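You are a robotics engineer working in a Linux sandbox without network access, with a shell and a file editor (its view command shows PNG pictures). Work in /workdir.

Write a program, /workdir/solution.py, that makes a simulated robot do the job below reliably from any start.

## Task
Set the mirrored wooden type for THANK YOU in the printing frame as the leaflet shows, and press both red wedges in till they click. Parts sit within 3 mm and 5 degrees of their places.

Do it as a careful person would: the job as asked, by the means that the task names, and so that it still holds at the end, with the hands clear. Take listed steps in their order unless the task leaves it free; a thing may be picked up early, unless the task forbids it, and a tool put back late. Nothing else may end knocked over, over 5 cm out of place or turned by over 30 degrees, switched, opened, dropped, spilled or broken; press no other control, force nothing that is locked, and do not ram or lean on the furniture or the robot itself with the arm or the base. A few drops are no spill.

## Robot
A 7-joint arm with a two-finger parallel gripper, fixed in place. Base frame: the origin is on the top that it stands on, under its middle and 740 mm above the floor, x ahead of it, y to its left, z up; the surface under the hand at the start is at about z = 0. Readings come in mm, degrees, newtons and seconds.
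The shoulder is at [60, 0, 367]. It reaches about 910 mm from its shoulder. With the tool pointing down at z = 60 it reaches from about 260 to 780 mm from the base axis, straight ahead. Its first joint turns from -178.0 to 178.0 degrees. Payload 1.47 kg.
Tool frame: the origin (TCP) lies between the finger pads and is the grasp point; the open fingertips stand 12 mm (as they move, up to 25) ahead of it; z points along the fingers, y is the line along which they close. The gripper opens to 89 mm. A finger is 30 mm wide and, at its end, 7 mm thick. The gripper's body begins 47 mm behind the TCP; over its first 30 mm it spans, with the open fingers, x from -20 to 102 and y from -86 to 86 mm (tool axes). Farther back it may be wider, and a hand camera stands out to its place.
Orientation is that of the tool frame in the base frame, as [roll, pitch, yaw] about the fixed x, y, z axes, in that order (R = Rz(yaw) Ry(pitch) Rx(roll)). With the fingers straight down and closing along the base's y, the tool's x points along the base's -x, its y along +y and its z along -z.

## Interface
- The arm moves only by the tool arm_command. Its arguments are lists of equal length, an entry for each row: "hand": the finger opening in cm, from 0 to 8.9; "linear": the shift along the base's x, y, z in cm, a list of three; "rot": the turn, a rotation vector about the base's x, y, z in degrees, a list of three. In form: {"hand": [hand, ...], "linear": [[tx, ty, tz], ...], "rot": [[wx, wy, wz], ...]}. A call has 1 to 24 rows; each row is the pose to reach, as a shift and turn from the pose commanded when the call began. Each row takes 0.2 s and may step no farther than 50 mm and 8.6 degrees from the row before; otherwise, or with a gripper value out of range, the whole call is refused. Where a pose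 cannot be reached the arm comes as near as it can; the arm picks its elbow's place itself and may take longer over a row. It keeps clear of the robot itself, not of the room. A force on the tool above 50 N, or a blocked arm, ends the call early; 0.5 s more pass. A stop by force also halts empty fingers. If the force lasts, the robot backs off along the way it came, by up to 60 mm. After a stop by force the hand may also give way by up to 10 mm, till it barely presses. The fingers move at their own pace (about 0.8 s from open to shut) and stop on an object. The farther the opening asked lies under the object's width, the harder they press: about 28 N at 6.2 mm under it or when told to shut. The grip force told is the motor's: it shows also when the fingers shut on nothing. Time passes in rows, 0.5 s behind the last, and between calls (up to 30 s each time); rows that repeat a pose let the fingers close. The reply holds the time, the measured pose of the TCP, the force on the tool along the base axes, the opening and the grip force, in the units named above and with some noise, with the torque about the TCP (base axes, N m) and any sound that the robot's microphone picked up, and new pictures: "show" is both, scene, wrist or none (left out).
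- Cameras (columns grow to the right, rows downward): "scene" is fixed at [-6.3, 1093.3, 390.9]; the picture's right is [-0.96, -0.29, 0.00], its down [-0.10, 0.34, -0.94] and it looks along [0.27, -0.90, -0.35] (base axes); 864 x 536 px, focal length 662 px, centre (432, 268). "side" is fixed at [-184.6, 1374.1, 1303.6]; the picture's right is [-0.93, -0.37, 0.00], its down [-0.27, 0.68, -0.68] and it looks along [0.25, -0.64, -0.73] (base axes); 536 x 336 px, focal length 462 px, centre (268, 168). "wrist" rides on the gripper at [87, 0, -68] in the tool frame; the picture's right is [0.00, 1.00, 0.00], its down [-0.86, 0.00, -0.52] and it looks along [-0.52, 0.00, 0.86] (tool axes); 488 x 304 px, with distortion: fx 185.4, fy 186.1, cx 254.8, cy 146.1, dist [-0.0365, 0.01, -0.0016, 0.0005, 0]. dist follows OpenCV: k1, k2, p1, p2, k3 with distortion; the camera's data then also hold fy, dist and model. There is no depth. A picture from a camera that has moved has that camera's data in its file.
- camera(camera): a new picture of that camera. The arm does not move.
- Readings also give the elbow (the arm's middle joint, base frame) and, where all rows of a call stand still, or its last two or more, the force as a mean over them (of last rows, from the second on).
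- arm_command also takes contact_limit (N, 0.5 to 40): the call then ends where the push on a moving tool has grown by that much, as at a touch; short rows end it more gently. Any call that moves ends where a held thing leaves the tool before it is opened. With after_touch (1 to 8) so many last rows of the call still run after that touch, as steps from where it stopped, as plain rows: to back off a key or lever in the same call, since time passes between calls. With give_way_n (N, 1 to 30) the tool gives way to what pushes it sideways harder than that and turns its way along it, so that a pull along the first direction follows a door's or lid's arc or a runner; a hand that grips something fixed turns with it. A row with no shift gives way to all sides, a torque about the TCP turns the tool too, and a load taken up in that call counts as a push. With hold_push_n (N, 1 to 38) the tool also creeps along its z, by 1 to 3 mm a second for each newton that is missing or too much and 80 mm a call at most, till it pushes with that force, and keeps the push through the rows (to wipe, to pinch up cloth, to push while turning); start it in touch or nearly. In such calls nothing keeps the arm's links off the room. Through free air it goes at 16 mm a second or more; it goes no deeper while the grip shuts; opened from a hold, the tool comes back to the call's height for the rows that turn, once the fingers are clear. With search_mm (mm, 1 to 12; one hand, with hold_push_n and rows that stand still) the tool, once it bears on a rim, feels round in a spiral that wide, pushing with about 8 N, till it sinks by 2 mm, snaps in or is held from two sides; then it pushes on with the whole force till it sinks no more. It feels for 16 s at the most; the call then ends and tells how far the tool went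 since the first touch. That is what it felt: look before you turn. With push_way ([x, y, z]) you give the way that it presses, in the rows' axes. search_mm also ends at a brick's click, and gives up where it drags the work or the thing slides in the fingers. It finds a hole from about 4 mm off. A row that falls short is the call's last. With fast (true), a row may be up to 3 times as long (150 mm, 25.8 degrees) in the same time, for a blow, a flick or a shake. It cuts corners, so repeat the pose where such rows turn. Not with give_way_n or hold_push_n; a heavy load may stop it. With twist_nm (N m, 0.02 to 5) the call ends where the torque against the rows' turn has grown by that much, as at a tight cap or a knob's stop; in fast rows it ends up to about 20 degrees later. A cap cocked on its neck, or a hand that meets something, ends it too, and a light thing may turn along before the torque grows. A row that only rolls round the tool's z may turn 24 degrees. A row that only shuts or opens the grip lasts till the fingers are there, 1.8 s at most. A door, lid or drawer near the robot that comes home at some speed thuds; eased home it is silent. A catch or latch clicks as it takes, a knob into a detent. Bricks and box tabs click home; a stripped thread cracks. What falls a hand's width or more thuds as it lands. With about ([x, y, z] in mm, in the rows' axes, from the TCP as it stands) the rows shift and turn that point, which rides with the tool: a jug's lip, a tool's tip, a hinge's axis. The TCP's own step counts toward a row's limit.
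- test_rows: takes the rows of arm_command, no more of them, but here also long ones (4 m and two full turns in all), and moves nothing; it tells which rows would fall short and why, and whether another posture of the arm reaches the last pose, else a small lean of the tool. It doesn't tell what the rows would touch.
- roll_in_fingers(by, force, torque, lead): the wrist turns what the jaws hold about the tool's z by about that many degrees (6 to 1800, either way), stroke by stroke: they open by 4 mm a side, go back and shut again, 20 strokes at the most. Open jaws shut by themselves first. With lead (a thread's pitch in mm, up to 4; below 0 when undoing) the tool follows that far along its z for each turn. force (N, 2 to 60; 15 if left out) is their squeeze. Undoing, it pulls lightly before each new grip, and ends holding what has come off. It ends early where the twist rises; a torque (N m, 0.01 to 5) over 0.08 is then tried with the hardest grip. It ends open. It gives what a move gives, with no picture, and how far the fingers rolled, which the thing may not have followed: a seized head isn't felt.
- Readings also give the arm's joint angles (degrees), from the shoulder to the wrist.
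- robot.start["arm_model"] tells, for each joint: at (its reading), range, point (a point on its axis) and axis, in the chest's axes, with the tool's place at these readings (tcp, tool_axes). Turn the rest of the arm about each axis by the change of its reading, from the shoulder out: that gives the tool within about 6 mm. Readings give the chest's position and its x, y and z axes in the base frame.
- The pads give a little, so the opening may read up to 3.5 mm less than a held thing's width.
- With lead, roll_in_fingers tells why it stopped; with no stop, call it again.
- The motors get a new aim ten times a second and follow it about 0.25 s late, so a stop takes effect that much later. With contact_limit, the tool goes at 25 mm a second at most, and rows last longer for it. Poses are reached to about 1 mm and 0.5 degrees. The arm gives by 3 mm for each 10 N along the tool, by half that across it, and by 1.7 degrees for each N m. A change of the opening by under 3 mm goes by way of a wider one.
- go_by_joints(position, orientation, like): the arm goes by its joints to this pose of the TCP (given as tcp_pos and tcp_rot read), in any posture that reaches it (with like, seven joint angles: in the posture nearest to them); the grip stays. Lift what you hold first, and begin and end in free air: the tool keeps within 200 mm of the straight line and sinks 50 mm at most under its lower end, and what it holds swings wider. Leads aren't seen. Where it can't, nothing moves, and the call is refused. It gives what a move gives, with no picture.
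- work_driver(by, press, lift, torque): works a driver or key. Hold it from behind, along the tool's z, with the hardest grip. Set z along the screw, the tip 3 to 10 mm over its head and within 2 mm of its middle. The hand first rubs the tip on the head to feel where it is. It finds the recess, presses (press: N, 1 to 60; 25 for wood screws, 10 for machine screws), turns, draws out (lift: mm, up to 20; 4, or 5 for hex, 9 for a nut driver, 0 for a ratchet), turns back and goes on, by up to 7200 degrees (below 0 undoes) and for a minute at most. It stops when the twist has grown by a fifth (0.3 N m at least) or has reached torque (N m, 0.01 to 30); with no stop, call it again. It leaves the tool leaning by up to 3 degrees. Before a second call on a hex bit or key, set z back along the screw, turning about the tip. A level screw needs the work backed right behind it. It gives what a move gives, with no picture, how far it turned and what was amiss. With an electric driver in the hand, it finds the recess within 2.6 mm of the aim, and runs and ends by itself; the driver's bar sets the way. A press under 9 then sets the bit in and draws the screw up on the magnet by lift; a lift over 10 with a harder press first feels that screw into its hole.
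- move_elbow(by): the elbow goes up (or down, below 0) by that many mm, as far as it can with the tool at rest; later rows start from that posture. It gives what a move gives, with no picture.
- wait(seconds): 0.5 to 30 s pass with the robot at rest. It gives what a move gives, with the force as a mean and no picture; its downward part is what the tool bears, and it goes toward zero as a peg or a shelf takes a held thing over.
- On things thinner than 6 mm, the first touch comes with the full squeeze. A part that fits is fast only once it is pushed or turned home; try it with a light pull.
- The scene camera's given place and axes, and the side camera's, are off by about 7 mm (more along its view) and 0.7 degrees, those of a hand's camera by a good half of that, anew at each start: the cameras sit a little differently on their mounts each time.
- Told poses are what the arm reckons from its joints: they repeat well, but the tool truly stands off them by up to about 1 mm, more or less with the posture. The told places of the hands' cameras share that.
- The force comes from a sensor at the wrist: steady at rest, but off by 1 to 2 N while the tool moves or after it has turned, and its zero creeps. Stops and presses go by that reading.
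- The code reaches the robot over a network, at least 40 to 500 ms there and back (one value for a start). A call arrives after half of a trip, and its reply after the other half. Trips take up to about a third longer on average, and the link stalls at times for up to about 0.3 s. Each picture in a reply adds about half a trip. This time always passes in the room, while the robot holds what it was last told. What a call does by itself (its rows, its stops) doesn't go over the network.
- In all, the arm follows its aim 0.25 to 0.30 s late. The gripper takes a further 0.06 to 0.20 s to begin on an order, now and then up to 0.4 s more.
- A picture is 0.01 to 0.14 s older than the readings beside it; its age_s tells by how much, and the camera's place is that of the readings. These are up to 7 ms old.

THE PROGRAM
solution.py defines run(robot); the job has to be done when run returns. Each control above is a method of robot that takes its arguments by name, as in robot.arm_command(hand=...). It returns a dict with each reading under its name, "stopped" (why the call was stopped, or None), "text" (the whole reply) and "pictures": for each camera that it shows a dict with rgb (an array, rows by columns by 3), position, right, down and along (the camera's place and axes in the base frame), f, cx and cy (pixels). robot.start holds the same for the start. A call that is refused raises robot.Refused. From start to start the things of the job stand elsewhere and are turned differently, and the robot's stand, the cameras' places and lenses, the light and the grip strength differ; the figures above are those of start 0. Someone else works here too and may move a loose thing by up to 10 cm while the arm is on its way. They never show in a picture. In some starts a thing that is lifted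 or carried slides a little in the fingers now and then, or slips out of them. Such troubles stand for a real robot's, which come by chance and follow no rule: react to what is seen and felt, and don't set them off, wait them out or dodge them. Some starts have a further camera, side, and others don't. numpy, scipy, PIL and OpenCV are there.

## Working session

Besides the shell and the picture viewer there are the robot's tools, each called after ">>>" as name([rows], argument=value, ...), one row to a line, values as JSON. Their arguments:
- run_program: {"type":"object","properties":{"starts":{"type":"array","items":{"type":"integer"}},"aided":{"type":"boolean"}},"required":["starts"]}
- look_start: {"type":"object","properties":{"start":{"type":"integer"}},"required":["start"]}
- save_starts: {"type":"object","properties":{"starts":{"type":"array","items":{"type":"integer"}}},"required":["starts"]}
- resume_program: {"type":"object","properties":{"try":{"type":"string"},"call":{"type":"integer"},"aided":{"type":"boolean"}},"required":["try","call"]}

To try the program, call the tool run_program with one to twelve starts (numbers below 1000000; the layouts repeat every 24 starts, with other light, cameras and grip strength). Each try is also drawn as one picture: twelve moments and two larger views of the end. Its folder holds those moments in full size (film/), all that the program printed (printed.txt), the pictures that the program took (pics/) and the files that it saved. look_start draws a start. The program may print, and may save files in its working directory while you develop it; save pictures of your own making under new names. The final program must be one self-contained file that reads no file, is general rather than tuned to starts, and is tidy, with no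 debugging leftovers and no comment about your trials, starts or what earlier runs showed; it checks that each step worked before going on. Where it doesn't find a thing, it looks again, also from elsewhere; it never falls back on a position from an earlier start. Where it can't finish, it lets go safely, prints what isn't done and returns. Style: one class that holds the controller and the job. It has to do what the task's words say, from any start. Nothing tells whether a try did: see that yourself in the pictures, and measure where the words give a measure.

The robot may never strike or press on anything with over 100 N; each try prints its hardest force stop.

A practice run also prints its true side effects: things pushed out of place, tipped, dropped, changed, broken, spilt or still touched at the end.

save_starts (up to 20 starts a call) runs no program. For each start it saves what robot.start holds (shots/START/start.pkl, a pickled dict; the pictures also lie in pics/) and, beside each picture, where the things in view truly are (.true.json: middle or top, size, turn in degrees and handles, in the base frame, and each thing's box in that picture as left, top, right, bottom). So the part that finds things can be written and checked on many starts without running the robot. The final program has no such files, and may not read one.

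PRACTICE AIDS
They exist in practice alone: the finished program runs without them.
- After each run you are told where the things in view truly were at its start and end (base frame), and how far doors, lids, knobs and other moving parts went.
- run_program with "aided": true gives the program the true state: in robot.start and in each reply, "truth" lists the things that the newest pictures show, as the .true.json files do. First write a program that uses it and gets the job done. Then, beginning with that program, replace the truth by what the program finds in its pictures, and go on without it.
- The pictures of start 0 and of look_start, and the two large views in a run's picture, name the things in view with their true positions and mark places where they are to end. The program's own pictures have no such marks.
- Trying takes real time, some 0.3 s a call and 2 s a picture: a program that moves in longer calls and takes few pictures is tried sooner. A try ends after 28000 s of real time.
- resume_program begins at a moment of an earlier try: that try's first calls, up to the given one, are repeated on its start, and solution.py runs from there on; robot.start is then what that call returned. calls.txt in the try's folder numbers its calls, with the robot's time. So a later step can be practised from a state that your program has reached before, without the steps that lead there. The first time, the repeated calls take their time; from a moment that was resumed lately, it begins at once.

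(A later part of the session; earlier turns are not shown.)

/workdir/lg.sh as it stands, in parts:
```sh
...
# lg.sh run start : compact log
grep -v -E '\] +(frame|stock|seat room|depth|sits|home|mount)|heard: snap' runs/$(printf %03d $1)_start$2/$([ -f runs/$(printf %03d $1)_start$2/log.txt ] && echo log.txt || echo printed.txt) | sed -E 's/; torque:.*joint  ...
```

>>> run_program(starts=[48,49,50,51,52,54,56,57,60,62,64,68])

```text
start 48: the program ran to its end; ended at 448 s after 270 calls; force stops 0; side effects: none; picture: runs/018_start48/film.png
truly, at the start (base frame, mm): letter t block middle [270.0, 619.0, 12.0], turned 126.0 degrees; letter h block middle [329.0, 436.0, 12.0], turned -167.0 degrees; letter a block middle [348.0, 523.0, 12.0], turned -141.0 degrees; letter n block middle [272.0, 150.0, 12.0], turned 24.0 degrees; letter k block middle [44.0, 602.0, 12.0], turned -108.0 degrees; letter y block middle [169.0, -45.0, 12.0], turned -3.0 degrees; letter o block middle [240.0, 535.0, 12.0], turned 65.0 degrees; letter u block middle [351.0, 606.0, 12.0], turned -13.0 degrees; diamond block middle [398.0, 67.0, 12.0], turned -111.0 degrees; locking wedge middle [294.0, 76.0, 11.0], turned -39.0 degrees; locking wedge middle [65.0, 514.0, 11.0], turned -113.0 degrees
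truly, at the end (base frame, mm): letter t block middle [229.0, 254.0, 20.0], turned -90.0 degrees; letter h block middle [229.0, 286.0, 20.0], turned -90.0 degrees; letter a block middle [228.0, 319.0, 20.0], turned -90.0 degrees; letter n block middle [229.0, 354.0, 20.0], turned 90.0 degrees; letter k block middle [229.0, 387.0, 20.0], turned -90.0 degrees; letter y block middle [162.0, 256.0, 20.0], turned -90.0 degrees; letter o block middle [162.0, 291.0, 20.0], turned 90.0 degrees; letter u block middle [162.0, 324.0, 20.0], turned -90.0 degrees; diamond block middle [162.0, 371.0, 20.0], turned -90.0 degrees; locking wedge middle [161.0, 412.0, 19.0], turned 90.0 degrees; locking wedge middle [228.0, 412.0, 19.0], turned -90.0 degrees; printing frame middle [195.0, 330.0, 9.0], turned -90.0 degrees; printing leaflet middle [537.0, 363.0, 133.0], turned -95.0 degrees; letter e block middle [198.0, 645.0, 12.0], turned -94.0 degrees; letter l block middle [200.0, 15.0, 12.0], turned -84.0 degrees
wedge: a finger met something on the way down.
THANK YOU is set and both wedges have clicked.

start 49: the program ran to its end; ended at 382 s after 261 calls; force stops 0; side effects: none; picture: runs/018_start49/film.png
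truly, at the start (base frame, mm): letter t block middle [610.0, 304.0, 12.0], turned -18.0 degrees; letter h block middle [597.0, 210.0, 12.0], turned 36.0 degrees; letter a block middle [147.0, 528.0, 12.0], turned -160.0 degrees; letter n block middle [449.0, 369.0, 12.0], turned 134.0 degrees; letter k block middle [273.0, 319.0, 12.0], turned 27.0 degrees; letter y block middle [719.0, 398.0, 12.0], turned -47.0 degrees; letter o block middle [141.0, 340.0, 12.0], turned 127.0 degrees; letter u block middle [316.0, 81.0, 12.0], turned 152.0 degrees; diamond block middle [703.0, 314.0, 12.0], turned -9.0 degrees; locking wedge middle [555.0, 418.0, 11.0], turned -10.0 degrees; locking wedge middle [357.0, 361.0, 11.0], turned -18.0 degrees; printing frame middle [420.0, 245.0, 9.0], turned 0.0 degrees; printing leaflet middle [500.0, 580.0, 133.0], turned -1.0 degrees; letter l block middle [735.0, 250.0, 12.0], turned 6.0 degrees
truly, at the end (base frame, mm): letter t block middle [496.0, 278.0, 20.0], turned 0.0 degrees; letter h block middle [464.0, 279.0, 20.0], turned 0.0 degrees; letter a block middle [431.0, 278.0, 20.0], turned 0.0 degrees; letter n block middle [396.0, 278.0, 20.0], turned -180.0 degrees; letter k block middle [363.0, 279.0, 20.0], turned 0.0 degrees; letter y block middle [494.0, 212.0, 20.0], turned 0.0 degrees; letter o block middle [459.0, 212.0, 20.0], turned 0.0 degrees; letter u block middle [425.0, 212.0, 20.0], turned 0.0 degrees; diamond block middle [378.0, 212.0, 20.0], turned 0.0 degrees; locking wedge middle [338.0, 278.0, 19.0], turned 0.0 degrees; locking wedge middle [338.0, 211.0, 19.0], turned 0.0 degrees; printing frame middle [420.0, 245.0, 9.0], turned 0.0 degrees; letter l block middle [735.0, 250.0, 12.0], turned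 6.0 degrees; printing leaflet middle [500.0, 580.0, 133.0], turned -1.0 degrees; letter e block middle [105.0, 248.0, 12.0], turned -4.0 degrees
THANK YOU is set and both wedges have clicked.

start 50: the program ran to its end; ended at 355 s after 241 calls; force stops 0; side effects: none; picture: runs/018_start50/film.png
truly, at the start (base frame, mm): letter t block middle [136.0, 787.0, 12.0], turned -108.0 degrees; letter h block middle [422.0, 129.0, 12.0], turned 65.0 degrees; letter a block middle [273.0, 616.0, 12.0], turned 118.0 degrees; letter n block middle [311.0, 440.0, 12.0], turned -86.0 degrees; letter k block middle [-14.0, 526.0, 12.0], turned -102.0 degrees; letter y block middle [221.0, 106.0, 12.0], turned 28.0 degrees; letter o block middle [165.0, 575.0, 12.0], turned -176.0 degrees; letter u block middle [-15.0, 681.0, 12.0], turned -29.0 degrees; diamond block middle [288.0, 299.0, 12.0], turned -21.0 degrees; locking wedge middle [251.0, 548.0, 11.0], turned -161.0 degrees; locking wedge middle [51.0, 523.0, 11.0], turned 60.0 degrees; printing leaflet middle [494.0, 477.0, 133.0], turned -87.0 degrees; printing frame middle [145.0, 380.0, 9.0], turned -90.0 degrees
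truly, at the end (base frame, mm): letter t block middle [179.0, 304.0, 20.0], turned -90.0 degrees; letter h block middle [179.0, 336.0, 20.0], turned 90.0 degrees; letter a block middle [179.0, 369.0, 20.0], turned -90.0 degrees; letter n block middle [179.0, 404.0, 20.0], turned -90.0 degrees; letter k block middle [179.0, 437.0, 20.0], turned -90.0 degrees; letter y block middle [112.0, 306.0, 20.0], turned -90.0 degrees; letter o block middle [112.0, 341.0, 20.0], turned -90.0 degrees; letter u block middle [112.0, 374.0, 20.0], turned -90.0 degrees; diamond block middle [112.0, 421.0, 20.0], turned 90.0 degrees; locking wedge middle [112.0, 462.0, 19.0], turned -90.0 degrees; locking wedge middle [179.0, 462.0, 19.0], turned 90.0 degrees; printing frame middle [145.0, 380.0, 9.0], turned -90.0 degrees; letter e block middle [148.0, 695.0, 12.0], turned -94.0 degrees; printing leaflet middle [494.0, 477.0, 133.0], turned -87.0 degrees; letter l block middle [150.0, 65.0, 12.0], turned -84.0 degrees
THANK YOU is set and both wedges have clicked.

start 51: the program ran to its end; ended at 371 s after 260 calls; force stops 0; side effects: none; picture: runs/018_start51/film.png
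truly, at the start (base frame, mm): letter t block middle [219.0, 661.0, 12.0], turned 105.0 degrees; letter h block middle [246.0, 399.0, 12.0], turned -136.0 degrees; letter a block middle [193.0, 594.0, 12.0], turned -66.0 degrees; letter n block middle [-16.0, 514.0, 12.0], turned -70.0 degrees; letter k block middle [75.0, 602.0, 12.0], turned 75.0 degrees; letter y block middle [244.0, 143.0, 12.0], turned -176.0 degrees; letter o block middle [289.0, 722.0, 12.0], turned -91.0 degrees; letter u block middle [237.0, 470.0, 12.0], turned -162.0 degrees; diamond block middle [134.0, 251.0, 12.0], turned -73.0 degrees; locking wedge middle [250.0, 309.0, 11.0], turned 104.0 degrees; locking wedge middle [199.0, 255.0, 11.0], turned 155.0 degrees; printing frame middle [95.0, 430.0, 9.0], turned -90.0 degrees; letter e block middle [98.0, 745.0, 12.0], turned -94.0 degrees; letter l block middle [100.0, 115.0, 12.0], turned -84.0 degrees
truly, at the end (base frame, mm): letter t block middle [128.0, 354.0, 20.0], turned -90.0 degrees; letter h block middle [129.0, 386.0, 20.0], turned -90.0 degrees; letter a block middle [129.0, 419.0, 20.0], turned -90.0 degrees; letter n block middle [129.0, 454.0, 20.0], turned -90.0 degrees; letter k block middle [128.0, 487.0, 20.0], turned -90.0 degrees; letter y block middle [62.0, 356.0, 20.0], turned -90.0 degrees; letter o block middle [62.0, 391.0, 20.0], turned -90.0 degrees; letter u block middle [62.0, 424.0, 20.0], turned -90.0 degrees; diamond block middle [62.0, 472.0, 20.0], turned -90.0 degrees; locking wedge middle [129.0, 512.0, 19.0], turned 90.0 degrees; locking wedge middle [62.0, 512.0, 19.0], turned -90.0 degrees; printing frame middle [95.0, 430.0, 9.0], turned -90.0 degrees; printing leaflet middle [413.0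, 427.0, 133.0], turned -87.0 degrees; letter e block middle [98.0, 745.0, 12.0], turned -94.0 degrees; letter l block middle [100.0, 115.0, 12.0], turned -84.0 degrees
THANK YOU is set and both wedges have clicked.

start 52: the program ran to its end; ended at 384 s after 247 calls; force stops 0; side effects: none; picture: runs/018_start52/film.png
truly, at the start (base frame, mm): letter t block middle [411.0, 384.0, 12.0], turned 160.0 degrees; letter h block middle [515.0, 109.0, 12.0], turned -52.0 degrees; letter a block middle [441.0, 540.0, 12.0], turned 101.0 degrees; letter n block middle [451.0, 73.0, 12.0], turned 148.0 degrees; letter k block middle [624.0, 369.0, 12.0], turned 174.0 degrees; letter y block middle [413.0, 18.0, 12.0], turned 9.0 degrees; letter o block middle [795.0, 290.0, 12.0], turned 89.0 degrees; letter u block middle [556.0, 151.0, 12.0], turned -128.0 degrees; diamond block middle [334.0, -98.0, 12.0], turned -76.0 degrees; locking wedge middle [583.0, 314.0, 11.0], turned 64.0 degrees; locking wedge middle [312.0, 140.0, 11.0], turned -123.0 degrees
truly, at the end (base frame, mm): letter t block middle [412.0, 160.0, 20.0], turned -135.0 degrees; letter h block middle [434.0, 182.0, 20.0], turned 45.0 degrees; letter a block middle [458.0, 206.0, 20.0], turned -135.0 degrees; letter n block middle [482.0, 230.0, 20.0], turned -135.0 degrees; letter k block middle [506.0, 253.0, 20.0], turned -135.0 degrees; letter y block middle [366.0, 208.0, 20.0], turned -135.0 degrees; letter o block middle [390.0, 233.0, 20.0], turned 45.0 degrees; letter u block middle [414.0, 256.0, 20.0], turned -135.0 degrees; diamond block middle [448.0, 290.0, 20.0], turned 45.0 degrees; locking wedge middle [477.0, 319.0, 19.0], turned 45.0 degrees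; locking wedge middle [524.0, 272.0, 19.0], turned -135.0 degrees; printing frame middle [442.0, 237.0, 9.0], turned -135.0 degrees; printing leaflet middle [682.0, 13.0, 133.0], turned -138.0 degrees; letter e block middle [667.0, 457.0, 12.0], turned -139.0 degrees; letter l block middle [223.0, 11.0, 12.0], turned -129.0 degrees
THANK YOU is set and both wedges have clicked.

start 54: the program ran to its end; ended at 427 s after 281 calls; force stops 0; side effects: none; picture: runs/018_start54/film.png
truly, at the start (base frame, mm): letter t block middle [142.0, 533.0, 12.0], turned 85.0 degrees; letter h block middle [323.0, 93.0, 12.0], turned 162.0 degrees; letter a block middle [300.0, 564.0, 12.0], turned 65.0 degrees; letter n block middle [313.0, 165.0, 12.0], turned 148.0 degrees; letter k block middle [409.0, 590.0, 12.0], turned 157.0 degrees; letter y block middle [434.0, 218.0, 12.0], turned 30.0 degrees; letter o block middle [287.0, 499.0, 12.0], turned -88.0 degrees; letter u block middle [457.0, 480.0, 12.0], turned 122.0 degrees; diamond block middle [338.0, 6.0, 12.0], turned 43.0 degrees; locking wedge middle [354.0, 459.0, 11.0], turned 169.0 degrees; locking wedge middle [389.0, 384.0, 11.0], turned 44.0 degrees; printing frame middle [245.0, 330.0, 9.0], turned -90.0 degrees; letter l block middle [250.0, 15.0, 12.0], turned -84.0 degrees; printing leaflet middle [605.0, 284.0, 133.0], turned -89.0 degrees; letter e block middle [248.0, 645.0, 12.0], turned -94.0 degrees
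truly, at the end (base frame, mm): letter t block middle [279.0, 254.0, 20.0], turned -90.0 degrees; letter h block middle [279.0, 286.0, 20.0], turned -90.0 degrees; letter a block middle [279.0, 319.0, 20.0], turned -90.0 degrees; letter n block middle [279.0, 354.0, 20.0], turned 90.0 degrees; letter k block middle [279.0, 387.0, 20.0], turned -90.0 degrees; letter y block middle [212.0, 256.0, 20.0], turned -90.0 degrees; letter o block middle [212.0, 291.0, 20.0], turned -90.0 degrees; letter u block middle [212.0, 324.0, 20.0], turned -90.0 degrees; diamond block middle [212.0, 371.0, 20.0], turned 90.0 degrees; locking wedge middle [279.0, 412.0, 19.0], turned 90.0 degrees; locking wedge middle [212.0, 412.0, 19.0], turned 90.0 degrees; printing frame middle [245.0, 330.0, 9.0], turned -90.0 degrees; letter e block middle [248.0, 645.0, 12.0], turned -94.0 degrees; printing leaflet middle [605.0, 284.0, 133.0], turned -89.0 degrees; letter l block middle [250.0, 15.0, 12.0], turned -84.0 degrees
T: the piece slipped out of the fingers.
A: the piece slipped out of the fingers.
THANK YOU is set and both wedges have clicked.

start 56: the program ran to its end; ended at 386 s after 240 calls; force stops 0; side effects: none; picture: runs/018_start56/film.png
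truly, at the start (base frame, mm): letter t block middle [282.0, 519.0, 12.0], turned 116.0 degrees; letter h block middle [298.0, 178.0, 12.0], turned -49.0 degrees; letter a block middle [205.0, 553.0, 12.0], turned 58.0 degrees; letter n block middle [-30.0, 337.0, 12.0], turned 66.0 degrees; letter k block middle [75.0, 613.0, 12.0], turned -63.0 degrees; letter y block middle [232.0, 293.0, 12.0], turned 153.0 degrees; letter o block middle [230.0, 726.0, 12.0], turned -72.0 degrees; letter u block middle [216.0, 640.0, 12.0], turned 9.0 degrees; diamond block middle [246.0, 447.0, 12.0], turned 12.0 degrees; locking wedge middle [281.0, 364.0, 11.0], turned -172.0 degrees; locking wedge middle [162.0, 626.0, 11.0], turned 51.0 degrees; printing frame middle [95.0, 430.0, 9.0], turned -90.0 degrees; letter l block middle [100.0, 115.0, 12.0], turned -84.0 degrees; printing leaflet middle [443.0, 499.0, 133.0], turned -92.0 degrees
truly, at the end (base frame, mm): letter t block middle [129.0, 354.0, 20.0], turned -90.0 degrees; letter h block middle [129.0, 386.0, 20.0], turned -90.0 degrees; letter a block middle [129.0, 419.0, 20.0], turned -90.0 degrees; letter n block middle [129.0, 454.0, 20.0], turned 90.0 degrees; letter k block middle [128.0, 487.0, 20.0], turned -90.0 degrees; letter y block middle [62.0, 356.0, 20.0], turned -90.0 degrees; letter o block middle [62.0, 391.0, 20.0], turned -90.0 degrees; letter u block middle [62.0, 424.0, 20.0], turned -90.0 degrees; diamond block middle [62.0, 471.0, 20.0], turned 90.0 degrees; locking wedge middle [62.0, 512.0, 19.0], turned 90.0 degrees; locking wedge middle [129.0, 512.0, 19.0], turned 90.0 degrees; printing frame middle [95.0, 430.0, 9.0], turned -90.0 degrees; letter e block middle [98.0, 745.0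, 12.0], turned -94.0 degrees; printing leaflet middle [443.0, 499.0, 133.0], turned -92.0 degrees; letter l block middle [100.0, 115.0, 12.0], turned -84.0 degrees
H: the fingers did not close on the piece.
THANK YOU is set and both wedges have clicked.

start 57: the program ran to its end; ended at 430 s after 298 calls; force stops 0; side effects: none; picture: runs/018_start57/film.png
truly, at the start (base frame, mm): letter t block middle [92.0, 722.0, 12.0], turned 1.0 degrees; letter h block middle [95.0, 372.0, 12.0], turned -176.0 degrees; letter a block middle [181.0, 770.0, 12.0], turned 160.0 degrees; letter n block middle [24.0, 350.0, 12.0], turned -91.0 degrees; letter k block middle [222.0, 508.0, 12.0], turned 74.0 degrees; letter y block middle [319.0, 298.0, 12.0], turned -165.0 degrees; letter o block middle [285.0, 434.0, 12.0], turned 69.0 degrees; letter u block middle [274.0, 676.0, 12.0], turned -170.0 degrees; diamond block middle [136.0, 280.0, 12.0], turned 29.0 degrees; locking wedge middle [-28.0, 580.0, 11.0], turned -154.0 degrees; locking wedge middle [-15.0, 661.0, 11.0], turned -82.0 degrees; letter l block middle [100.0, 215.0, 12.0], turned -84.0 degrees; printing frame middle [95.0, 530.0, 9.0], turned -90.0 degrees; printing leaflet middle [438.0, 561.0, 133.0], turned -86.0 degrees
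truly, at the end (base frame, mm): letter t block middle [129.0, 454.0, 20.0], turned -90.0 degrees; letter h block middle [129.0, 486.0, 20.0], turned -90.0 degrees; letter a block middle [128.0, 519.0, 20.0], turned -90.0 degrees; letter n block middle [129.0, 554.0, 20.0], turned -90.0 degrees; letter k block middle [129.0, 587.0, 20.0], turned -90.0 degrees; letter y block middle [62.0, 456.0, 20.0], turned -90.0 degrees; letter o block middle [62.0, 491.0, 20.0], turned 90.0 degrees; letter u block middle [62.0, 524.0, 20.0], turned -90.0 degrees; diamond block middle [62.0, 572.0, 20.0], turned 90.0 degrees; locking wedge middle [62.0, 612.0, 19.0], turned -90.0 degrees; locking wedge middle [129.0, 612.0, 19.0], turned -90.0 degrees; printing frame middle [95.0, 530.0, 9.0], turned -90.0 degrees; letter e block middle [98.0, 845.0, 12.0], turned -94.0 degrees; printing leaflet middle [438.0, 561.0, 133.0], turned -86.0 degrees; letter l block middle [100.0, 215.0, 12.0], turned -84.0 degrees
D: the fingers did not close on the piece.
THANK YOU is set and both wedges have clicked.

start 60: the program ran to its end; ended at 990 s after 519 calls; force stops 0; side effects: none; picture: runs/018_start60/film.png
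truly, at the start (base frame, mm): letter t block middle [546.0, -369.0, 12.0], turned 15.0 degrees; letter h block middle [314.0, -106.0, 12.0], turned -68.0 degrees; letter a block middle [640.0, -307.0, 12.0], turned 107.0 degrees; letter n block middle [383.0, -363.0, 12.0], turned 169.0 degrees; letter k block middle [847.0, -222.0, 12.0], turned 125.0 degrees; letter y block middle [217.0, -423.0, 12.0], turned -57.0 degrees; letter o block middle [577.0, -199.0, 12.0], turned -154.0 degrees; letter u block middle [615.0, -374.0, 12.0], turned -41.0 degrees; diamond block middle [182.0, -327.0, 12.0], turned -132.0 degrees; locking wedge middle [262.0, -287.0, 11.0], turned 124.0 degrees; locking wedge middle [426.0, -421.0, 11.0], turned -172.0 degrees; printing frame middle [430.0, -245.0, 9.0], turned -180.0 degrees
truly, at the end (base frame, mm): letter t block middle [354.0, -278.0, 20.0], turned -180.0 degrees; letter h block middle [386.0, -279.0, 20.0], turned 0.0 degrees; letter a block middle [419.0, -278.0, 20.0], turned -180.0 degrees; letter n block middle [454.0, -278.0, 20.0], turned -180.0 degrees; letter k block middle [488.0, -278.0, 20.0], turned -180.0 degrees; letter y block middle [356.0, -212.0, 20.0], turned -180.0 degrees; letter o block middle [391.0, -211.0, 20.0], turned -180.0 degrees; letter u block middle [424.0, -211.0, 20.0], turned -180.0 degrees; diamond block middle [472.0, -211.0, 20.0], turned 0.0 degrees; locking wedge middle [513.0, -211.0, 19.0], turned 0.0 degrees; locking wedge middle [513.0, -278.0, 19.0], turned 180.0 degrees; printing frame middle [430.0, -245.0, 9.0], turned -180.0 degrees; printing leaflet middle [421.0, -580.0, 133.0], turned 179.0 degrees; letter e block middle [745.0, -248.0, 12.0], turned 176.0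 degrees; letter l block middle [115.0, -250.0, 12.0], turned -174.0 degrees
D: the piece slipped out of the fingers.
wedge: the piece does not go into its row.
wedge: the fingers did not close on the piece.
wedge: the piece slipped out of the fingers.
wedge: the fingers did not close on the piece.
THANK YOU is set and both wedges have clicked.

start 62: the program ran to its end; ended at 439 s after 253 calls; force stops 0; side effects: none; picture: runs/018_start62/film.png
truly, at the start (base frame, mm): letter t block middle [140.0, 565.0, 12.0], turned -14.0 degrees; letter h block middle [70.0, 500.0, 12.0], turned 172.0 degrees; letter a block middle [541.0, 480.0, 12.0], turned 136.0 degrees; letter n block middle [169.0, 126.0, 12.0], turned 134.0 degrees; letter k block middle [631.0, 459.0, 12.0], turned 129.0 degrees; letter y block middle [257.0, 210.0, 12.0], turned 87.0 degrees; letter o block middle [372.0, 505.0, 12.0], turned 172.0 degrees; letter u block middle [406.0, 640.0, 12.0], turned -32.0 degrees; diamond block middle [337.0, 238.0, 12.0], turned 100.0 degrees; locking wedge middle [332.0, 619.0, 11.0], turned 10.0 degrees; locking wedge middle [406.0, 363.0, 11.0], turned -163.0 degrees; printing frame middle [230.0, 378.0, 9.0], turned -135.0 degrees; printing leaflet middle [524.0, 192.0, 133.0], turned -136.0 degrees; letter e block middle [455.0, 599.0, 12.0], turned -139.0 degrees; letter l block middle [11.0, 152.0, 12.0], turned -129.0 degrees
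truly, at the end (base frame, mm): letter t block middle [200.0, 301.0, 20.0], turned -135.0 degrees; letter h block middle [222.0, 323.0, 20.0], turned -135.0 degrees; letter a block middle [246.0, 347.0, 20.0], turned -135.0 degrees; letter n block middle [270.0, 371.0, 20.0], turned 45.0 degrees; letter k block middle [294.0, 395.0, 20.0], turned -135.0 degrees; letter y block middle [154.0, 349.0, 20.0], turned -135.0 degrees; letter o block middle [178.0, 374.0, 20.0], turned -135.0 degrees; letter u block middle [202.0, 398.0, 20.0], turned -135.0 degrees; diamond block middle [235.0, 431.0, 20.0], turned 45.0 degrees; locking wedge middle [264.0, 460.0, 19.0], turned 45.0 degrees; locking wedge middle [312.0, 413.0, 19.0], turned -135.0 degrees; printing frame middle [230.0, 378.0, 9.0], turned -135.0 degrees; letter e block middle [455.0, 599.0, 12.0], turned -139.0 degrees; printing leaflet middle [524.0, 192.0, 133.0], turned -136.0 degrees; letter l block middle [11.0, 152.0, 12.0], turned -129.0 degrees
THANK YOU is set and both wedges have clicked.

start 64: the program ran to its end; ended at 427 s after 286 calls; force stops 0; side effects: none; picture: runs/018_start64/film.png
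truly, at the start (base frame, mm): letter t block middle [296.0, 586.0, 12.0], turned 8.0 degrees; letter h block middle [189.0, 238.0, 12.0], turned 94.0 degrees; letter a block middle [261.0, 523.0, 12.0], turned -65.0 degrees; letter n block middle [28.0, 438.0, 12.0], turned -82.0 degrees; letter k block middle [137.0, 665.0, 12.0], turned 12.0 degrees; letter y block middle [66.0, 318.0, 12.0], turned -55.0 degrees; letter o block middle [238.0, 777.0, 12.0], turned -51.0 degrees; letter u block middle [303.0, 678.0, 12.0], turned 79.0 degrees; diamond block middle [349.0, 265.0, 12.0], turned 43.0 degrees; locking wedge middle [312.0, 373.0, 11.0], turned 80.0 degrees; locking wedge middle [208.0, 344.0, 11.0], turned -112.0 degrees; printing leaflet middle [494.0, 539.0, 133.0], turned -90.0 degrees; letter l block middle [150.0, 165.0, 12.0], turned -84.0 degrees
truly, at the end (base frame, mm): letter t block middle [179.0, 404.0, 20.0], turned -90.0 degrees; letter h block middle [179.0, 436.0, 20.0], turned 90.0 degrees; letter a block middle [179.0, 469.0, 20.0], turned -90.0 degrees; letter n block middle [179.0, 504.0, 20.0], turned -90.0 degrees; letter k block middle [179.0, 537.0, 20.0], turned -90.0 degrees; letter y block middle [112.0, 406.0, 20.0], turned -90.0 degrees; letter o block middle [112.0, 441.0, 20.0], turned -90.0 degrees; letter u block middle [112.0, 474.0, 20.0], turned -90.0 degrees; diamond block middle [112.0, 521.0, 20.0], turned 90.0 degrees; locking wedge middle [179.0, 562.0, 19.0], turned 90.0 degrees; locking wedge middle [112.0, 562.0, 19.0], turned -90.0 degrees; printing frame middle [145.0, 480.0, 9.0], turned -90.0 degrees; letter e block middle [148.0, 795.0, 12.0], turned -94.0 degrees; printing leaflet middle [494.0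, 539.0, 133.0], turned -90.0 degrees; letter l block middle [150.0, 165.0, 12.0], turned -84.0 degrees
THANK YOU is set and both wedges have clicked.

start 68: the program ran to its end; ended at 510 s after 308 calls; force stops 0; side effects: none; picture: runs/018_start68/film.png
truly, at the start (base frame, mm): letter t block middle [280.0, 326.0, 12.0], turned -157.0 degrees; letter h block middle [807.0, 361.0, 12.0], turned 176.0 degrees; letter a block middle [168.0, 476.0, 12.0], turned 14.0 degrees; letter n block middle [461.0, 379.0, 12.0], turned -164.0 degrees; letter k block middle [340.0, 210.0, 12.0], turned 91.0 degrees; letter y block middle [656.0, 392.0, 12.0], turned 45.0 degrees; letter o block middle [366.0, 306.0, 12.0], turned -1.0 degrees; letter u block middle [123.0, 277.0, 12.0], turned 100.0 degrees; diamond block middle [754.0, 242.0, 12.0], turned -28.0 degrees; locking wedge middle [703.0, 338.0, 11.0], turned 79.0 degrees; locking wedge middle [540.0, 363.0, 11.0], turned -156.0 degrees; printing frame middle [520.0, 245.0, 9.0], turned 0.0 degrees
truly, at the end (base frame, mm): letter t block middle [596.0, 278.0, 20.0], turned 0.0 degrees; letter h block middle [564.0, 279.0, 20.0], turned -180.0 degrees; letter a block middle [531.0, 279.0, 20.0], turned 0.0 degrees; letter n block middle [496.0, 279.0, 20.0], turned -180.0 degrees; letter k block middle [463.0, 279.0, 20.0], turned 0.0 degrees; letter y block middle [593.0, 212.0, 20.0], turned 0.0 degrees; letter o block middle [558.0, 212.0, 20.0], turned 0.0 degrees; letter u block middle [525.0, 212.0, 20.0], turned 0.0 degrees; diamond block middle [478.0, 212.0, 20.0], turned 0.0 degrees; locking wedge middle [438.0, 211.0, 19.0], turned 0.0 degrees; locking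 wedge middle [438.0, 278.0, 19.0], turned -180.0 degrees; printing frame middle [520.0, 245.0, 9.0], turned 0.0 degrees; printing leaflet middle [512.0, 580.0, 133.0], turned -7.0 degrees; letter l block middle [835.0, 250.0, 12.0], turned 6.0 degrees; letter e block middle [205.0, 248.0, 12.0], turned -4.0 degrees
A: the fingers did not close on the piece.
THANK YOU is set and both wedges have clicked.
```

```bash
cd /workdir; grep -v -E '\] +(stock|sits|mount)' runs/018_start60/log.txt | sed -E 's/; torque:.*joint angles/ J/; s/; elbow: \[[^]]*\]//; s/; joints allow.*chest axes: \[\[[^;]*\]\]//; s/ +/ /g' | cut -c1-200 | awk '/pick D/{f=1} f' | grep -v '\] frame' | head -130
```

```text
[393] pick D [ 180.6 -327.3 11.5] 47.37 tilt 0.00 0.93 open 56.00 twist 62.86 z [ 0. 0. -100.] stage False
[406] !! t: 405.7; tcp_pos: [369.9, -287.8, 81.4]; tcp_rot: [179.9, 0.1, -49.9]; force: [1.0, 1.3, -0.1] J: [-35.8, 21.2, -6.2, 138.3, 6.1, 20.8, 2.6]; stopped in row 14: the held thing left the tool;
[406] D: the piece slipped out of the fingers.
[414] pick D [ 292.6 -320.7 11.5] 89.75 tilt 0.00 0.93 open 80.00 twist 126.21 z [ 0. 0. -100.] stage [0. 0. 1.]
[424] put down [ 212.1 -339.6 -0.4] twist 120.00 z [ 0. 0. -100.] tilt 0.00
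[432] down 0.22 [ 0.4 -0.3 0.5]
[442] pick D [ 211.9 -340.3 11.5] 83.86 tilt 0.00 0.93 open 56.00 twist 30.20 z [ 0. 0. -100.] stage False
[455] grip [0.5 0.6 1.2] [-0. -0.1 -0.7] 0.84 (0, 0, 0)
[455] seat room 1.64 aside 0
[461] depth 5.53 [ 0.2 0.2 -0.4]
[464] home [0.5 0.4 1.1] [ 2.4 0.1 -0.5] 
[475] pick wedge [ 425.3 -421.7 10.5] 7.92 tilt 0.00 1.00 open 55.00 twist -56.16 z [ 0. 0. -100.] stage False
[487] grip [-0.3 0.2 0. ] [-0. -1. 0.3] 0.99 (0, 0, 0)
[487] seat room 2.51 aside 0
[492] depth 6.07 [ 0.2 0. -0.1]
[495] !! t: 494.9; tcp_pos: [521.3, -278.8, 45.0]; tcp_rot: [-179.9, -0.8, -0.2]; force: [-2.6, 2.0, 8.5] J: [-32.8, 40.5, 1.5, 111.3, -1.1, 27.6, -30.4]; heard: snap
[495] home [-0.7 0.2 0.2] [-2.6 2. 8.5] snap
[499] search wedge [ 368.2 -289.4 61.4] 1 0 9
[501] search wedge [ 248. -268. 12.] 1 0 9
[504] search wedge [291.1 88.7 12. ] 0 0 9
[508] search wedge [ 201.3 -270.4 12. ] 1 0 9
[517] pick wedge [ 245.9 -268.4 10.5] 130.32 tilt 0.00 0.71 open 55.00 twist -5.46 z [ 0. 0. -100.] stage False
[529] grip [-1.8 0.3 -1.1] [0. 1.8 0.8] 0.69 (0, 0, 0)
[529] seat room 1.68 aside 0
[534] depth -12.02 [-0.3 -0.1 0.2]
[536] grip [-0.3 -0.6 -0.2] [0. 4.3 0.3] 0.77 (0, 0, 0)
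[536] seat room 1.67 aside 0
[541] depth -10.40 [0. 0.6 0.8]
[544] grip [ 0.4 0.4 -0.5] [-0. 3.7 0.2] 0.74 (0, 0, 0)
[544] seat room 1.01 aside 1.20
[549] depth -9.32 [0.1 0.3 0.2]
[551] grip [-0.3 -0.3 0.4] [ 0. -1.4 -0.1] 0.73 (0, 0, 0)
[551] seat room 1.09 aside -1.20
[556] depth -10.02 [0.3 0. 0.5]
[559] grip [-0. -0.2 -0.1] [ 0. -0.8 -0.1] 0.77 (0, 0, 0)
[559] seat room 1.38 aside 0
[563] depth -9.35 [-0.2 0.4 1.1]
[566] grip [-0.3 0.3 -1.4] [-0. 4.1 -0.4] 0.72 (0, 0, 0)
[566] seat room 1.47 aside 0
[571] depth -9.11 [-0.3 0. 0.5]
[574] grip [ 0.2 -0.1 -0.1] [-0. -2.9 -0.5] 0.76 (0, 0, 0)
[574] seat room 2.46 aside 2.40
[578] depth -9.77 [0.1 0.2 0.3]
[581] grip [ 0. -0.1 0. ] [ 0. 2.7 -0.2] 0.75 (0, 0, 0)
[581] seat room 1.58 aside -2.40
[586] depth -9.23 [ 0.5 -0.1 0.3]
[589] grip [-0. 0.2 -0.2] [-0. -0.6 -0.1] 0.74 (0, 0, 0)
[589] seat room 1.98 aside 0
[594] depth -7.07 [0.5 0.5 1. ]
[595] wedge: the piece does not go into its row.
[596] put down [ 602.5 -210.7 0.1] twist -14.62 z [-18.7 2. -98.2] tilt 0.16
[605] down -2.07 [-0.4 0.1 0.5]
[609] search wedge [ 602.3 -211.3 12. ] 1 0 9
[631] examined wedge [ 601.4 -211.4 12. ] views 72 4 -> [ 600.2 -210.5 8.6] up [100. -0.4 -0.9] yaw -5.20 q 1.21 1
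[644] pick wedge [ 600.2 -210.5 8.6] -5.20 tilt 90.50 1.21 open 65.00 twist 14.52 z [ 66.6 -47.7 -57.4] stage [0. 0. 1.]
[653] wedge: the fingers did not close on the piece.
[655] search wedge [ 604.2 -217.1 12. ] 1 0 9
[678] examined wedge [ 605.7 -221. 12. ] views 79 4 -> [ 604.6 -219.3 8.4] up [99.8 -0.2 -6.2] yaw 6.46 q 1.15 2
[696] pick wedge [ 604.6 -219.3 8.4] 6.46 tilt 93.57 1.15 open 55.00 twist 151.74 z [ 0. -0.2 -100. ] stage [1. 0. 0.]
[707] put down [ 533.1 -117.7 8.4] twist 15.06 z [ 5.4 -3. -99.8] tilt 90.00
[712] wedge: the piece slipped out of the fingers.
[713] !! t: 713.2; tcp_pos: [540.8, -122.4, 76.6]; tcp_rot: [-180.0, -3.5, -29.3]; force: [-0.1, -0.1, 0.2] J: [-11.9, 29.6, -2.1, 125.3, 0.3, 21.8, 15.4]; stopped in row 1: the held thing left the to
[713] search wedge [ 562.2 -154.7 77.3] 2 0 9
[735] examined wedge [ 544.2 -125.4 12. ] views 86 4 -> [ 541.1 -123.4 8.5] up [100. -0.1 -1.5] yaw 147.06 q 1.14 3
[746] pick wedge [ 541.1 -123.4 8.5] 147.06 tilt 90.84 1.14 open 65.00 twist -133.09 z [-37.1 73. -57.4] stage [0. 0. 1.]
[755] wedge: the fingers did not close on the piece.
[756] search wedge [ 541.3 -118.2 12. ] 2 0 9
[777] examined wedge [ 542. -114.7 12. ] views 93 4 -> [ 542. -115.9 8.5] up [-99.9 -0.1 -5.4] yaw -24.46 q 1.18 4
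[788] pick wedge [ 542. -115.9 8.5] -24.46 tilt 93.08 1.18 open 55.00 twist 10.86 z [ -0.1 -0.1 -100. ] stage [-1. -0. -0.]
[798] put down [ 448. -109.6 7.6] twist 15.06 z [ 4.6 -2.8 -99.9] tilt 90.00
[806] down 0.94 [0. 0. 0.3]
[811] search wedge [ 459.4 -116.7 12. ] 2 0 9
[832] examined wedge [ 460.1 -117. 12. ] views 100 4 -> [ 459.2 -116.2 8.5] up [ 95.9 0.5 -28.2] yaw -32.60 q 1.16 5
[840] pick wedge [ 459.2 -116.2 8.5] -32.60 tilt 106.39 1.16 open 55.00 twist -164.05 z [ 0.3 0.5 -100. ] stage [1. 0. 0.]
[851] put down [ 531.5 -123.1 7.9] twist -15.22 z [ 28.2 0.3 -95.9] tilt 90.00
[863] down 5.09 [-0.5 -0.1 0.6]
[868] search wedge [ 545.2 -123.5 12. ] 3 0 9
[889] examined wedge [ 546.2 -123.5 12. ] views 107 4 -> [ 545.5 -123. 8.6] up [100. -0. 2.4] yaw 1.64 q 1.17 6
[898] pick wedge [ 545.5 -123. 8.6] 1.64 tilt 88.64 1.17 open 65.00 twist 163.61 z [ 50. 1.4 -86.6] stage [0. 0. 1.]
[908] put down [ 455.9 -114.9 0.6] twist 0.00 z [ 74.2 -21.6 -63.4] tilt 8.00
[923] down 0.51 [-0.2 0.3 0.8]
[928] search wedge [ 456.7 -115.5 12. ] 3 0 9
[951] examined wedge [ 454.9 -114.6 12. ] views 114 4 -> [ 456.4 -114.9 10.7] up [ 0. 0.1 100. ] yaw -15.80 q 1.13 7
[961] pick wedge [ 456.4 -114.9 10.5] -15.80 tilt 0.00 1.13 open 55.00 twist -0.36 z [ 0. 0. -100.] stage False
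[973] grip [-0.5 -0.9 0.8] [-0. -1.1 0.1] 0.97 (0, 0, 0)
[973] seat room 1.03 aside 0
[978] depth 5.60 [ 0.3 -0.4 0. ]
[981] !! t: 980.7; tcp_pos: [521.8, -212.0, 44.1]; tcp_rot: [-180.0, -0.9, -0.4]; force: [-1.8, 2.2, 8.4] J: [-24.3, 36.8, -0.4, 119.0, 1.4, 23.5, -25.5]; heard: snap
[981] home [-0.5 -0.6 0.7] [-1.8 2.2 8.4] snap
[986] THANK YOU is set and both wedges have clicked.
[990] cpu 68.96 views 117
```

```bash
cd /workdir && grep -B4 -A8 -E 'finger met' runs/018_start48/log.txt | sed -E 's/ +/ /g' | cut -c1-240
```

```text
[354] frame [-0. -0. -0.2] -0.00 1.00
[354] sits D [ 1.1 -0.1] 0.10 0.94
[358] stock w(65,513,1.00) 4 leads [(-146, 273)]
[358] pick wedge [ 65. 513.2 10.5] 67.24 tilt 0.00 1.00 open 55.00 twist 21.78 z [ 0. 0. -100.] stage False
[362] wedge: a finger met something on the way down.
[363] stock 3 leads [(21, 552), (68, 522), (-146, 273)]
[363] search wedge [ 68.9 522. 59.9] 2 0 8
[365] stock 3 leads [(21, 552), (-170, 286), (-146, 273)]
[370] stock E(198,645,0.87) 3 leads [(23, 555), (-172, 628), (-146, 273), (-170, 286)]
[373] stock 3 leads [(22, 552), (-172, 459), (-170, 286), (-146, 273), (-172, 628)]
[377] stock 3 leads [(23, 552), (-172, 628), (-146, 273), (-170, 286), (-172, 459)]
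[381] stock 3 leads [(26, 554), (-172, 459), (-170, 286), (-146, 273), (-172, 628)]
[381] examined wedge [ 22. 552.5 12. ] views 53 4 -> [ 24.3 553.2 10.6] up [ -1.9 0.2 100. ] yaw 63.24 q 1.10 1
```

```bash
cd /workdir && grep -h 'pick wedge' runs/018_*/log.txt | sed -E 's/.*tilt ([0-9.]+) ([0-9.]+) open.*/\2/' | tr '\n' ' '; echo; grep -h 'stock' runs/018_*/log.txt | grep -o 'w([-0-9]*,[-0-9]*,[0-9.]*)' | sed -E 's/.*,([0-9.]+)\)/\1/' | sort | uniq -c | tr '\n' ';' | tr -s ' '; echo; grep -E 'stock.*w\(2[0-9][0-9],-2' runs/018_start60/log.txt | cut -c1-200; grep -h -E '\] +grip' runs/018_*/log.txt | sed -E 's/.*\] ([0-9.]+) \(.*/\1/' | sort | uniq -c | tr '\n' ';' | tr -s ' '; echo; grep -h -E 'sits [A-Z]' runs/018_*/log.txt | awk '{print $NF}' | sort | uniq -c | tr '\n' ';' | tr -s ' '; echo; grep -h -E 'survey|calibrated|sheet' runs/018_*/log.txt | cut -c1-150; grep -h cpu runs/018_*/log.txt
```

```text
1.00 1.10 1.00 1.00 0.99 1.00 0.79 0.99 0.78 0.98 0.99 0.99 0.90 1.00 1.00 1.00 0.90 1.00 0.71 1.21 1.15 1.14 1.18 1.16 1.17 1.13 1.00 1.00 1.00 1.00 1.22 0.99 0.99 0.94 
 1 0.71; 1 0.72; 2 0.73; 2 0.76; 3 0.78; 2 0.79; 1 0.81; 2 0.82; 1 0.83; 3 0.85; 3 0.86; 1 0.87; 5 0.88; 4 0.90; 3 0.91; 4 0.92; 10 0.93; 7 0.94; 3 0.95; 10 0.96; 5 0.97; 16 0.98; 17 0.99; 55 1.00;
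[31]   stock H(313,-106,0.95) O(577,-199,0.89) D(180,-327,0.83) A(640,-308,0.76) L(114,-250,0.75) E(746,-249,0.74) N(381,-364,0.72) w(262,-287,1.00) w(425,-421,1.00) 10 leads [(52, -254), (128, -332),
[31]   stock N(382,-363,0.94) H(313,-104,0.88) w(261,-286,1.00) w(425,-422,0.97) 12 leads [(845, -223), (52, -254), (128, -332), (160, -433), (277, -103), (341, -372), (515, -376), (381, -433), (603, 
[143]   stock N(382,-363,0.93) w(425,-422,0.86) w(261,-286,1.00) 9 leads [(52, -254), (128, -332), (160, -433), (277, -103), (341, -372), (515, -376), (381, -433), (603, -197), (834, -231)]
[184]   stock D(181,-327,0.94) L(114,-249,0.88) w(261,-287,0.85) 8 leads [(834, -231), (603, -197), (277, -103), (52, -254)]
[187]   stock L(115,-250,0.95) w(262,-288,0.98) 8 leads [(277, -103), (603, -197), (834, -231)]
[290]   stock Y(288,-395,0.95) D(180,-327,0.90) w(262,-287,0.94) 8 leads []
[393]   stock D(181,-327,0.93) L(114,-249,0.90) w(262,-287,1.00) 5 leads []
[514]   stock L(113,-249,0.84) w(246,-268,0.71) 3 leads [(26, -258)]
 3 0.61; 2 0.62; 2 0.63; 3 0.64; 2 0.65; 2 0.66; 5 0.67; 6 0.68; 3 0.69; 2 0.70; 2 0.71; 4 0.72; 5 0.73; 6 0.74; 5 0.75; 5 0.76; 4 0.77; 6 0.78; 3 0.79; 3 0.80; 5 0.81; 4 0.82; 1 0.83; 8 0.84; 7 0.85; 3 0.86; 2 0.87; 6 0.88; 4 0.89; 2 0.90; 1 0.91; 2 0.92; 3 0.93; 4 0.94; 1 0.95; 5 0.96; 3 0.97; 4 0.98; 3 0.99;
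 5 0.85; 11 0.86; 4 0.87; 5 0.88; 8 0.89; 5 0.90; 7 0.91; 3 0.92; 21 0.93; 58 0.94; 106 0.95; 52 0.96; 27 0.97; 12 0.98;
[0] survey [192. 328.] -90.00 0.86296874 [448. 364.] -95.00 0.7091711
[20] calibrated [194.9 329.8] -90.00 0.99 [-0.2 -1.6 -0.1] [-0.1  0.1  0.3]
[20] sheet [442.7 369.7] -95.18 0.66
[0] survey [396. 248.] 0.00 0.25445533 [496. 488.] 0.00 0.6656587
[15] survey [428. 236.] 0.00 0.4777696 [500. 480.] -1.00 0.72963935
[33] calibrated [420.4 244.4] 0.26 0.96 [1.1 3.2 6.5] [-0.6  0.1 -0.3]
[33] sheet [502.5 486.7] 0.00 0.96
[0] survey [140. 380.] -90.00 0.81988084 [396. 472.] -87.00 0.8866998
[19] calibrated [145.4 380.7] -89.87 0.99 [-2.7  3.  -5.8] [-0.4  0.4 -0.5]
[19] sheet [400.8 470.5] -87.03 0.90
[0] survey [ 88. 428.] -90.00 0.7478527 [320. 416.] -88.00 0.65261483
[18] calibrated [ 95.9 430.6] -90.16 0.98 [3.9 1.  3.1] [-0.1 -0.3  0.1]
[18] sheet [320.1 419.8] -87.01 0.76
[0] survey [436. 228.] -137.00 0.675614 [604.  64.] -138.00 0.7312015
[20] calibrated [440.9 237.5] -134.53 0.99 [ 4.5 -3.   3.8] [-0.5  0.7 -0.6]
[20] sheet [617.   82.6] -137.38 0.76
[0] survey [240. 332.] -90.00 0.88459843 [508. 264.] -91.00 0.7268621
[18] calibrated [245.2 330.8] -89.69 1.00 [-2.2  1.   4.7] [-0.3  0.5 -0.3]
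[18] sheet [512.8 287.9] -89.12 0.83
[0] survey [100. 424.] -90.00 0.85900986 [344. 504.] -92.00 0.68558633
[21] calibrated [ 94.9 430.7] -89.98 0.99 [ 1.4  2.1 -6.7] [ 0.1 -0.1  0.5]
[21] sheet [350.6 500.3] -91.82 0.95
[0] survey [100. 532.] -90.00 0.7600741 [336. 596.] -86.00 0.49121922
[19] calibrated [ 94.9 530.2] -90.10 0.98 [-3.8 -0.6 -4.1] [-0.5 -0.1  0. ]
[19] sheet [345.1 551.1] -85.47 0.60
[0] survey [ 428. -256.] 180.00 0.58796096 [ 424. -496.] 176.00 0.61131626
[31] calibrated [ 429.3 -245.1] 179.79 0.95 [3.6 2.2 9.3] [0.3 0.4 0.3]
[31] sheet [ 421.5 -486.4] 178.44 0.80
[0] survey [232. 380.] -135.00 0.7420408 [444. 240.] -135.00 0.77631843
[21] calibrated [230.4 377.9] -135.26 0.96 [-0.2 -2.2  1.2] [ 0.1 -0.2  0.1]
[21] sheet [456.9 256.5] -136.04 0.71
[0] survey [144. 480.] -96.00 0.3303051 [392. 536.] -88.00 0.60863465
[20] calibrated [146.  480.4] -90.25 0.95 [ 1.7 -0.9 -1. ] [-0.6  0.2 -0.2]
[20] sheet [402.1 533.9] -89.96 0.73
[0] survey [524. 236.] 0.00 0.7005239 [504. 472.] -8.00 0.79853016
[28] calibrated [520.2 244.7] -0.33 0.97 [ 1.1 -0.1 -7.5] [-0.2  0.6  0.1]
[28] sheet [503.7 486.7] -7.34 0.96
[448] cpu 33.24 views 58
[382] cpu 24.32 views 49
[355] cpu 16.13 views 43
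[371] cpu 20.22 views 47
[384] cpu 20.99 views 45
[427] cpu 29.47 views 56
[386] cpu 16.47 views 45
[430] cpu 22.72 views 51
[990] cpu 68.96 views 117
[439] cpu 21.06 views 45
[427] cpu 25.98 views 54
[509] cpu 23.87 views 56
```

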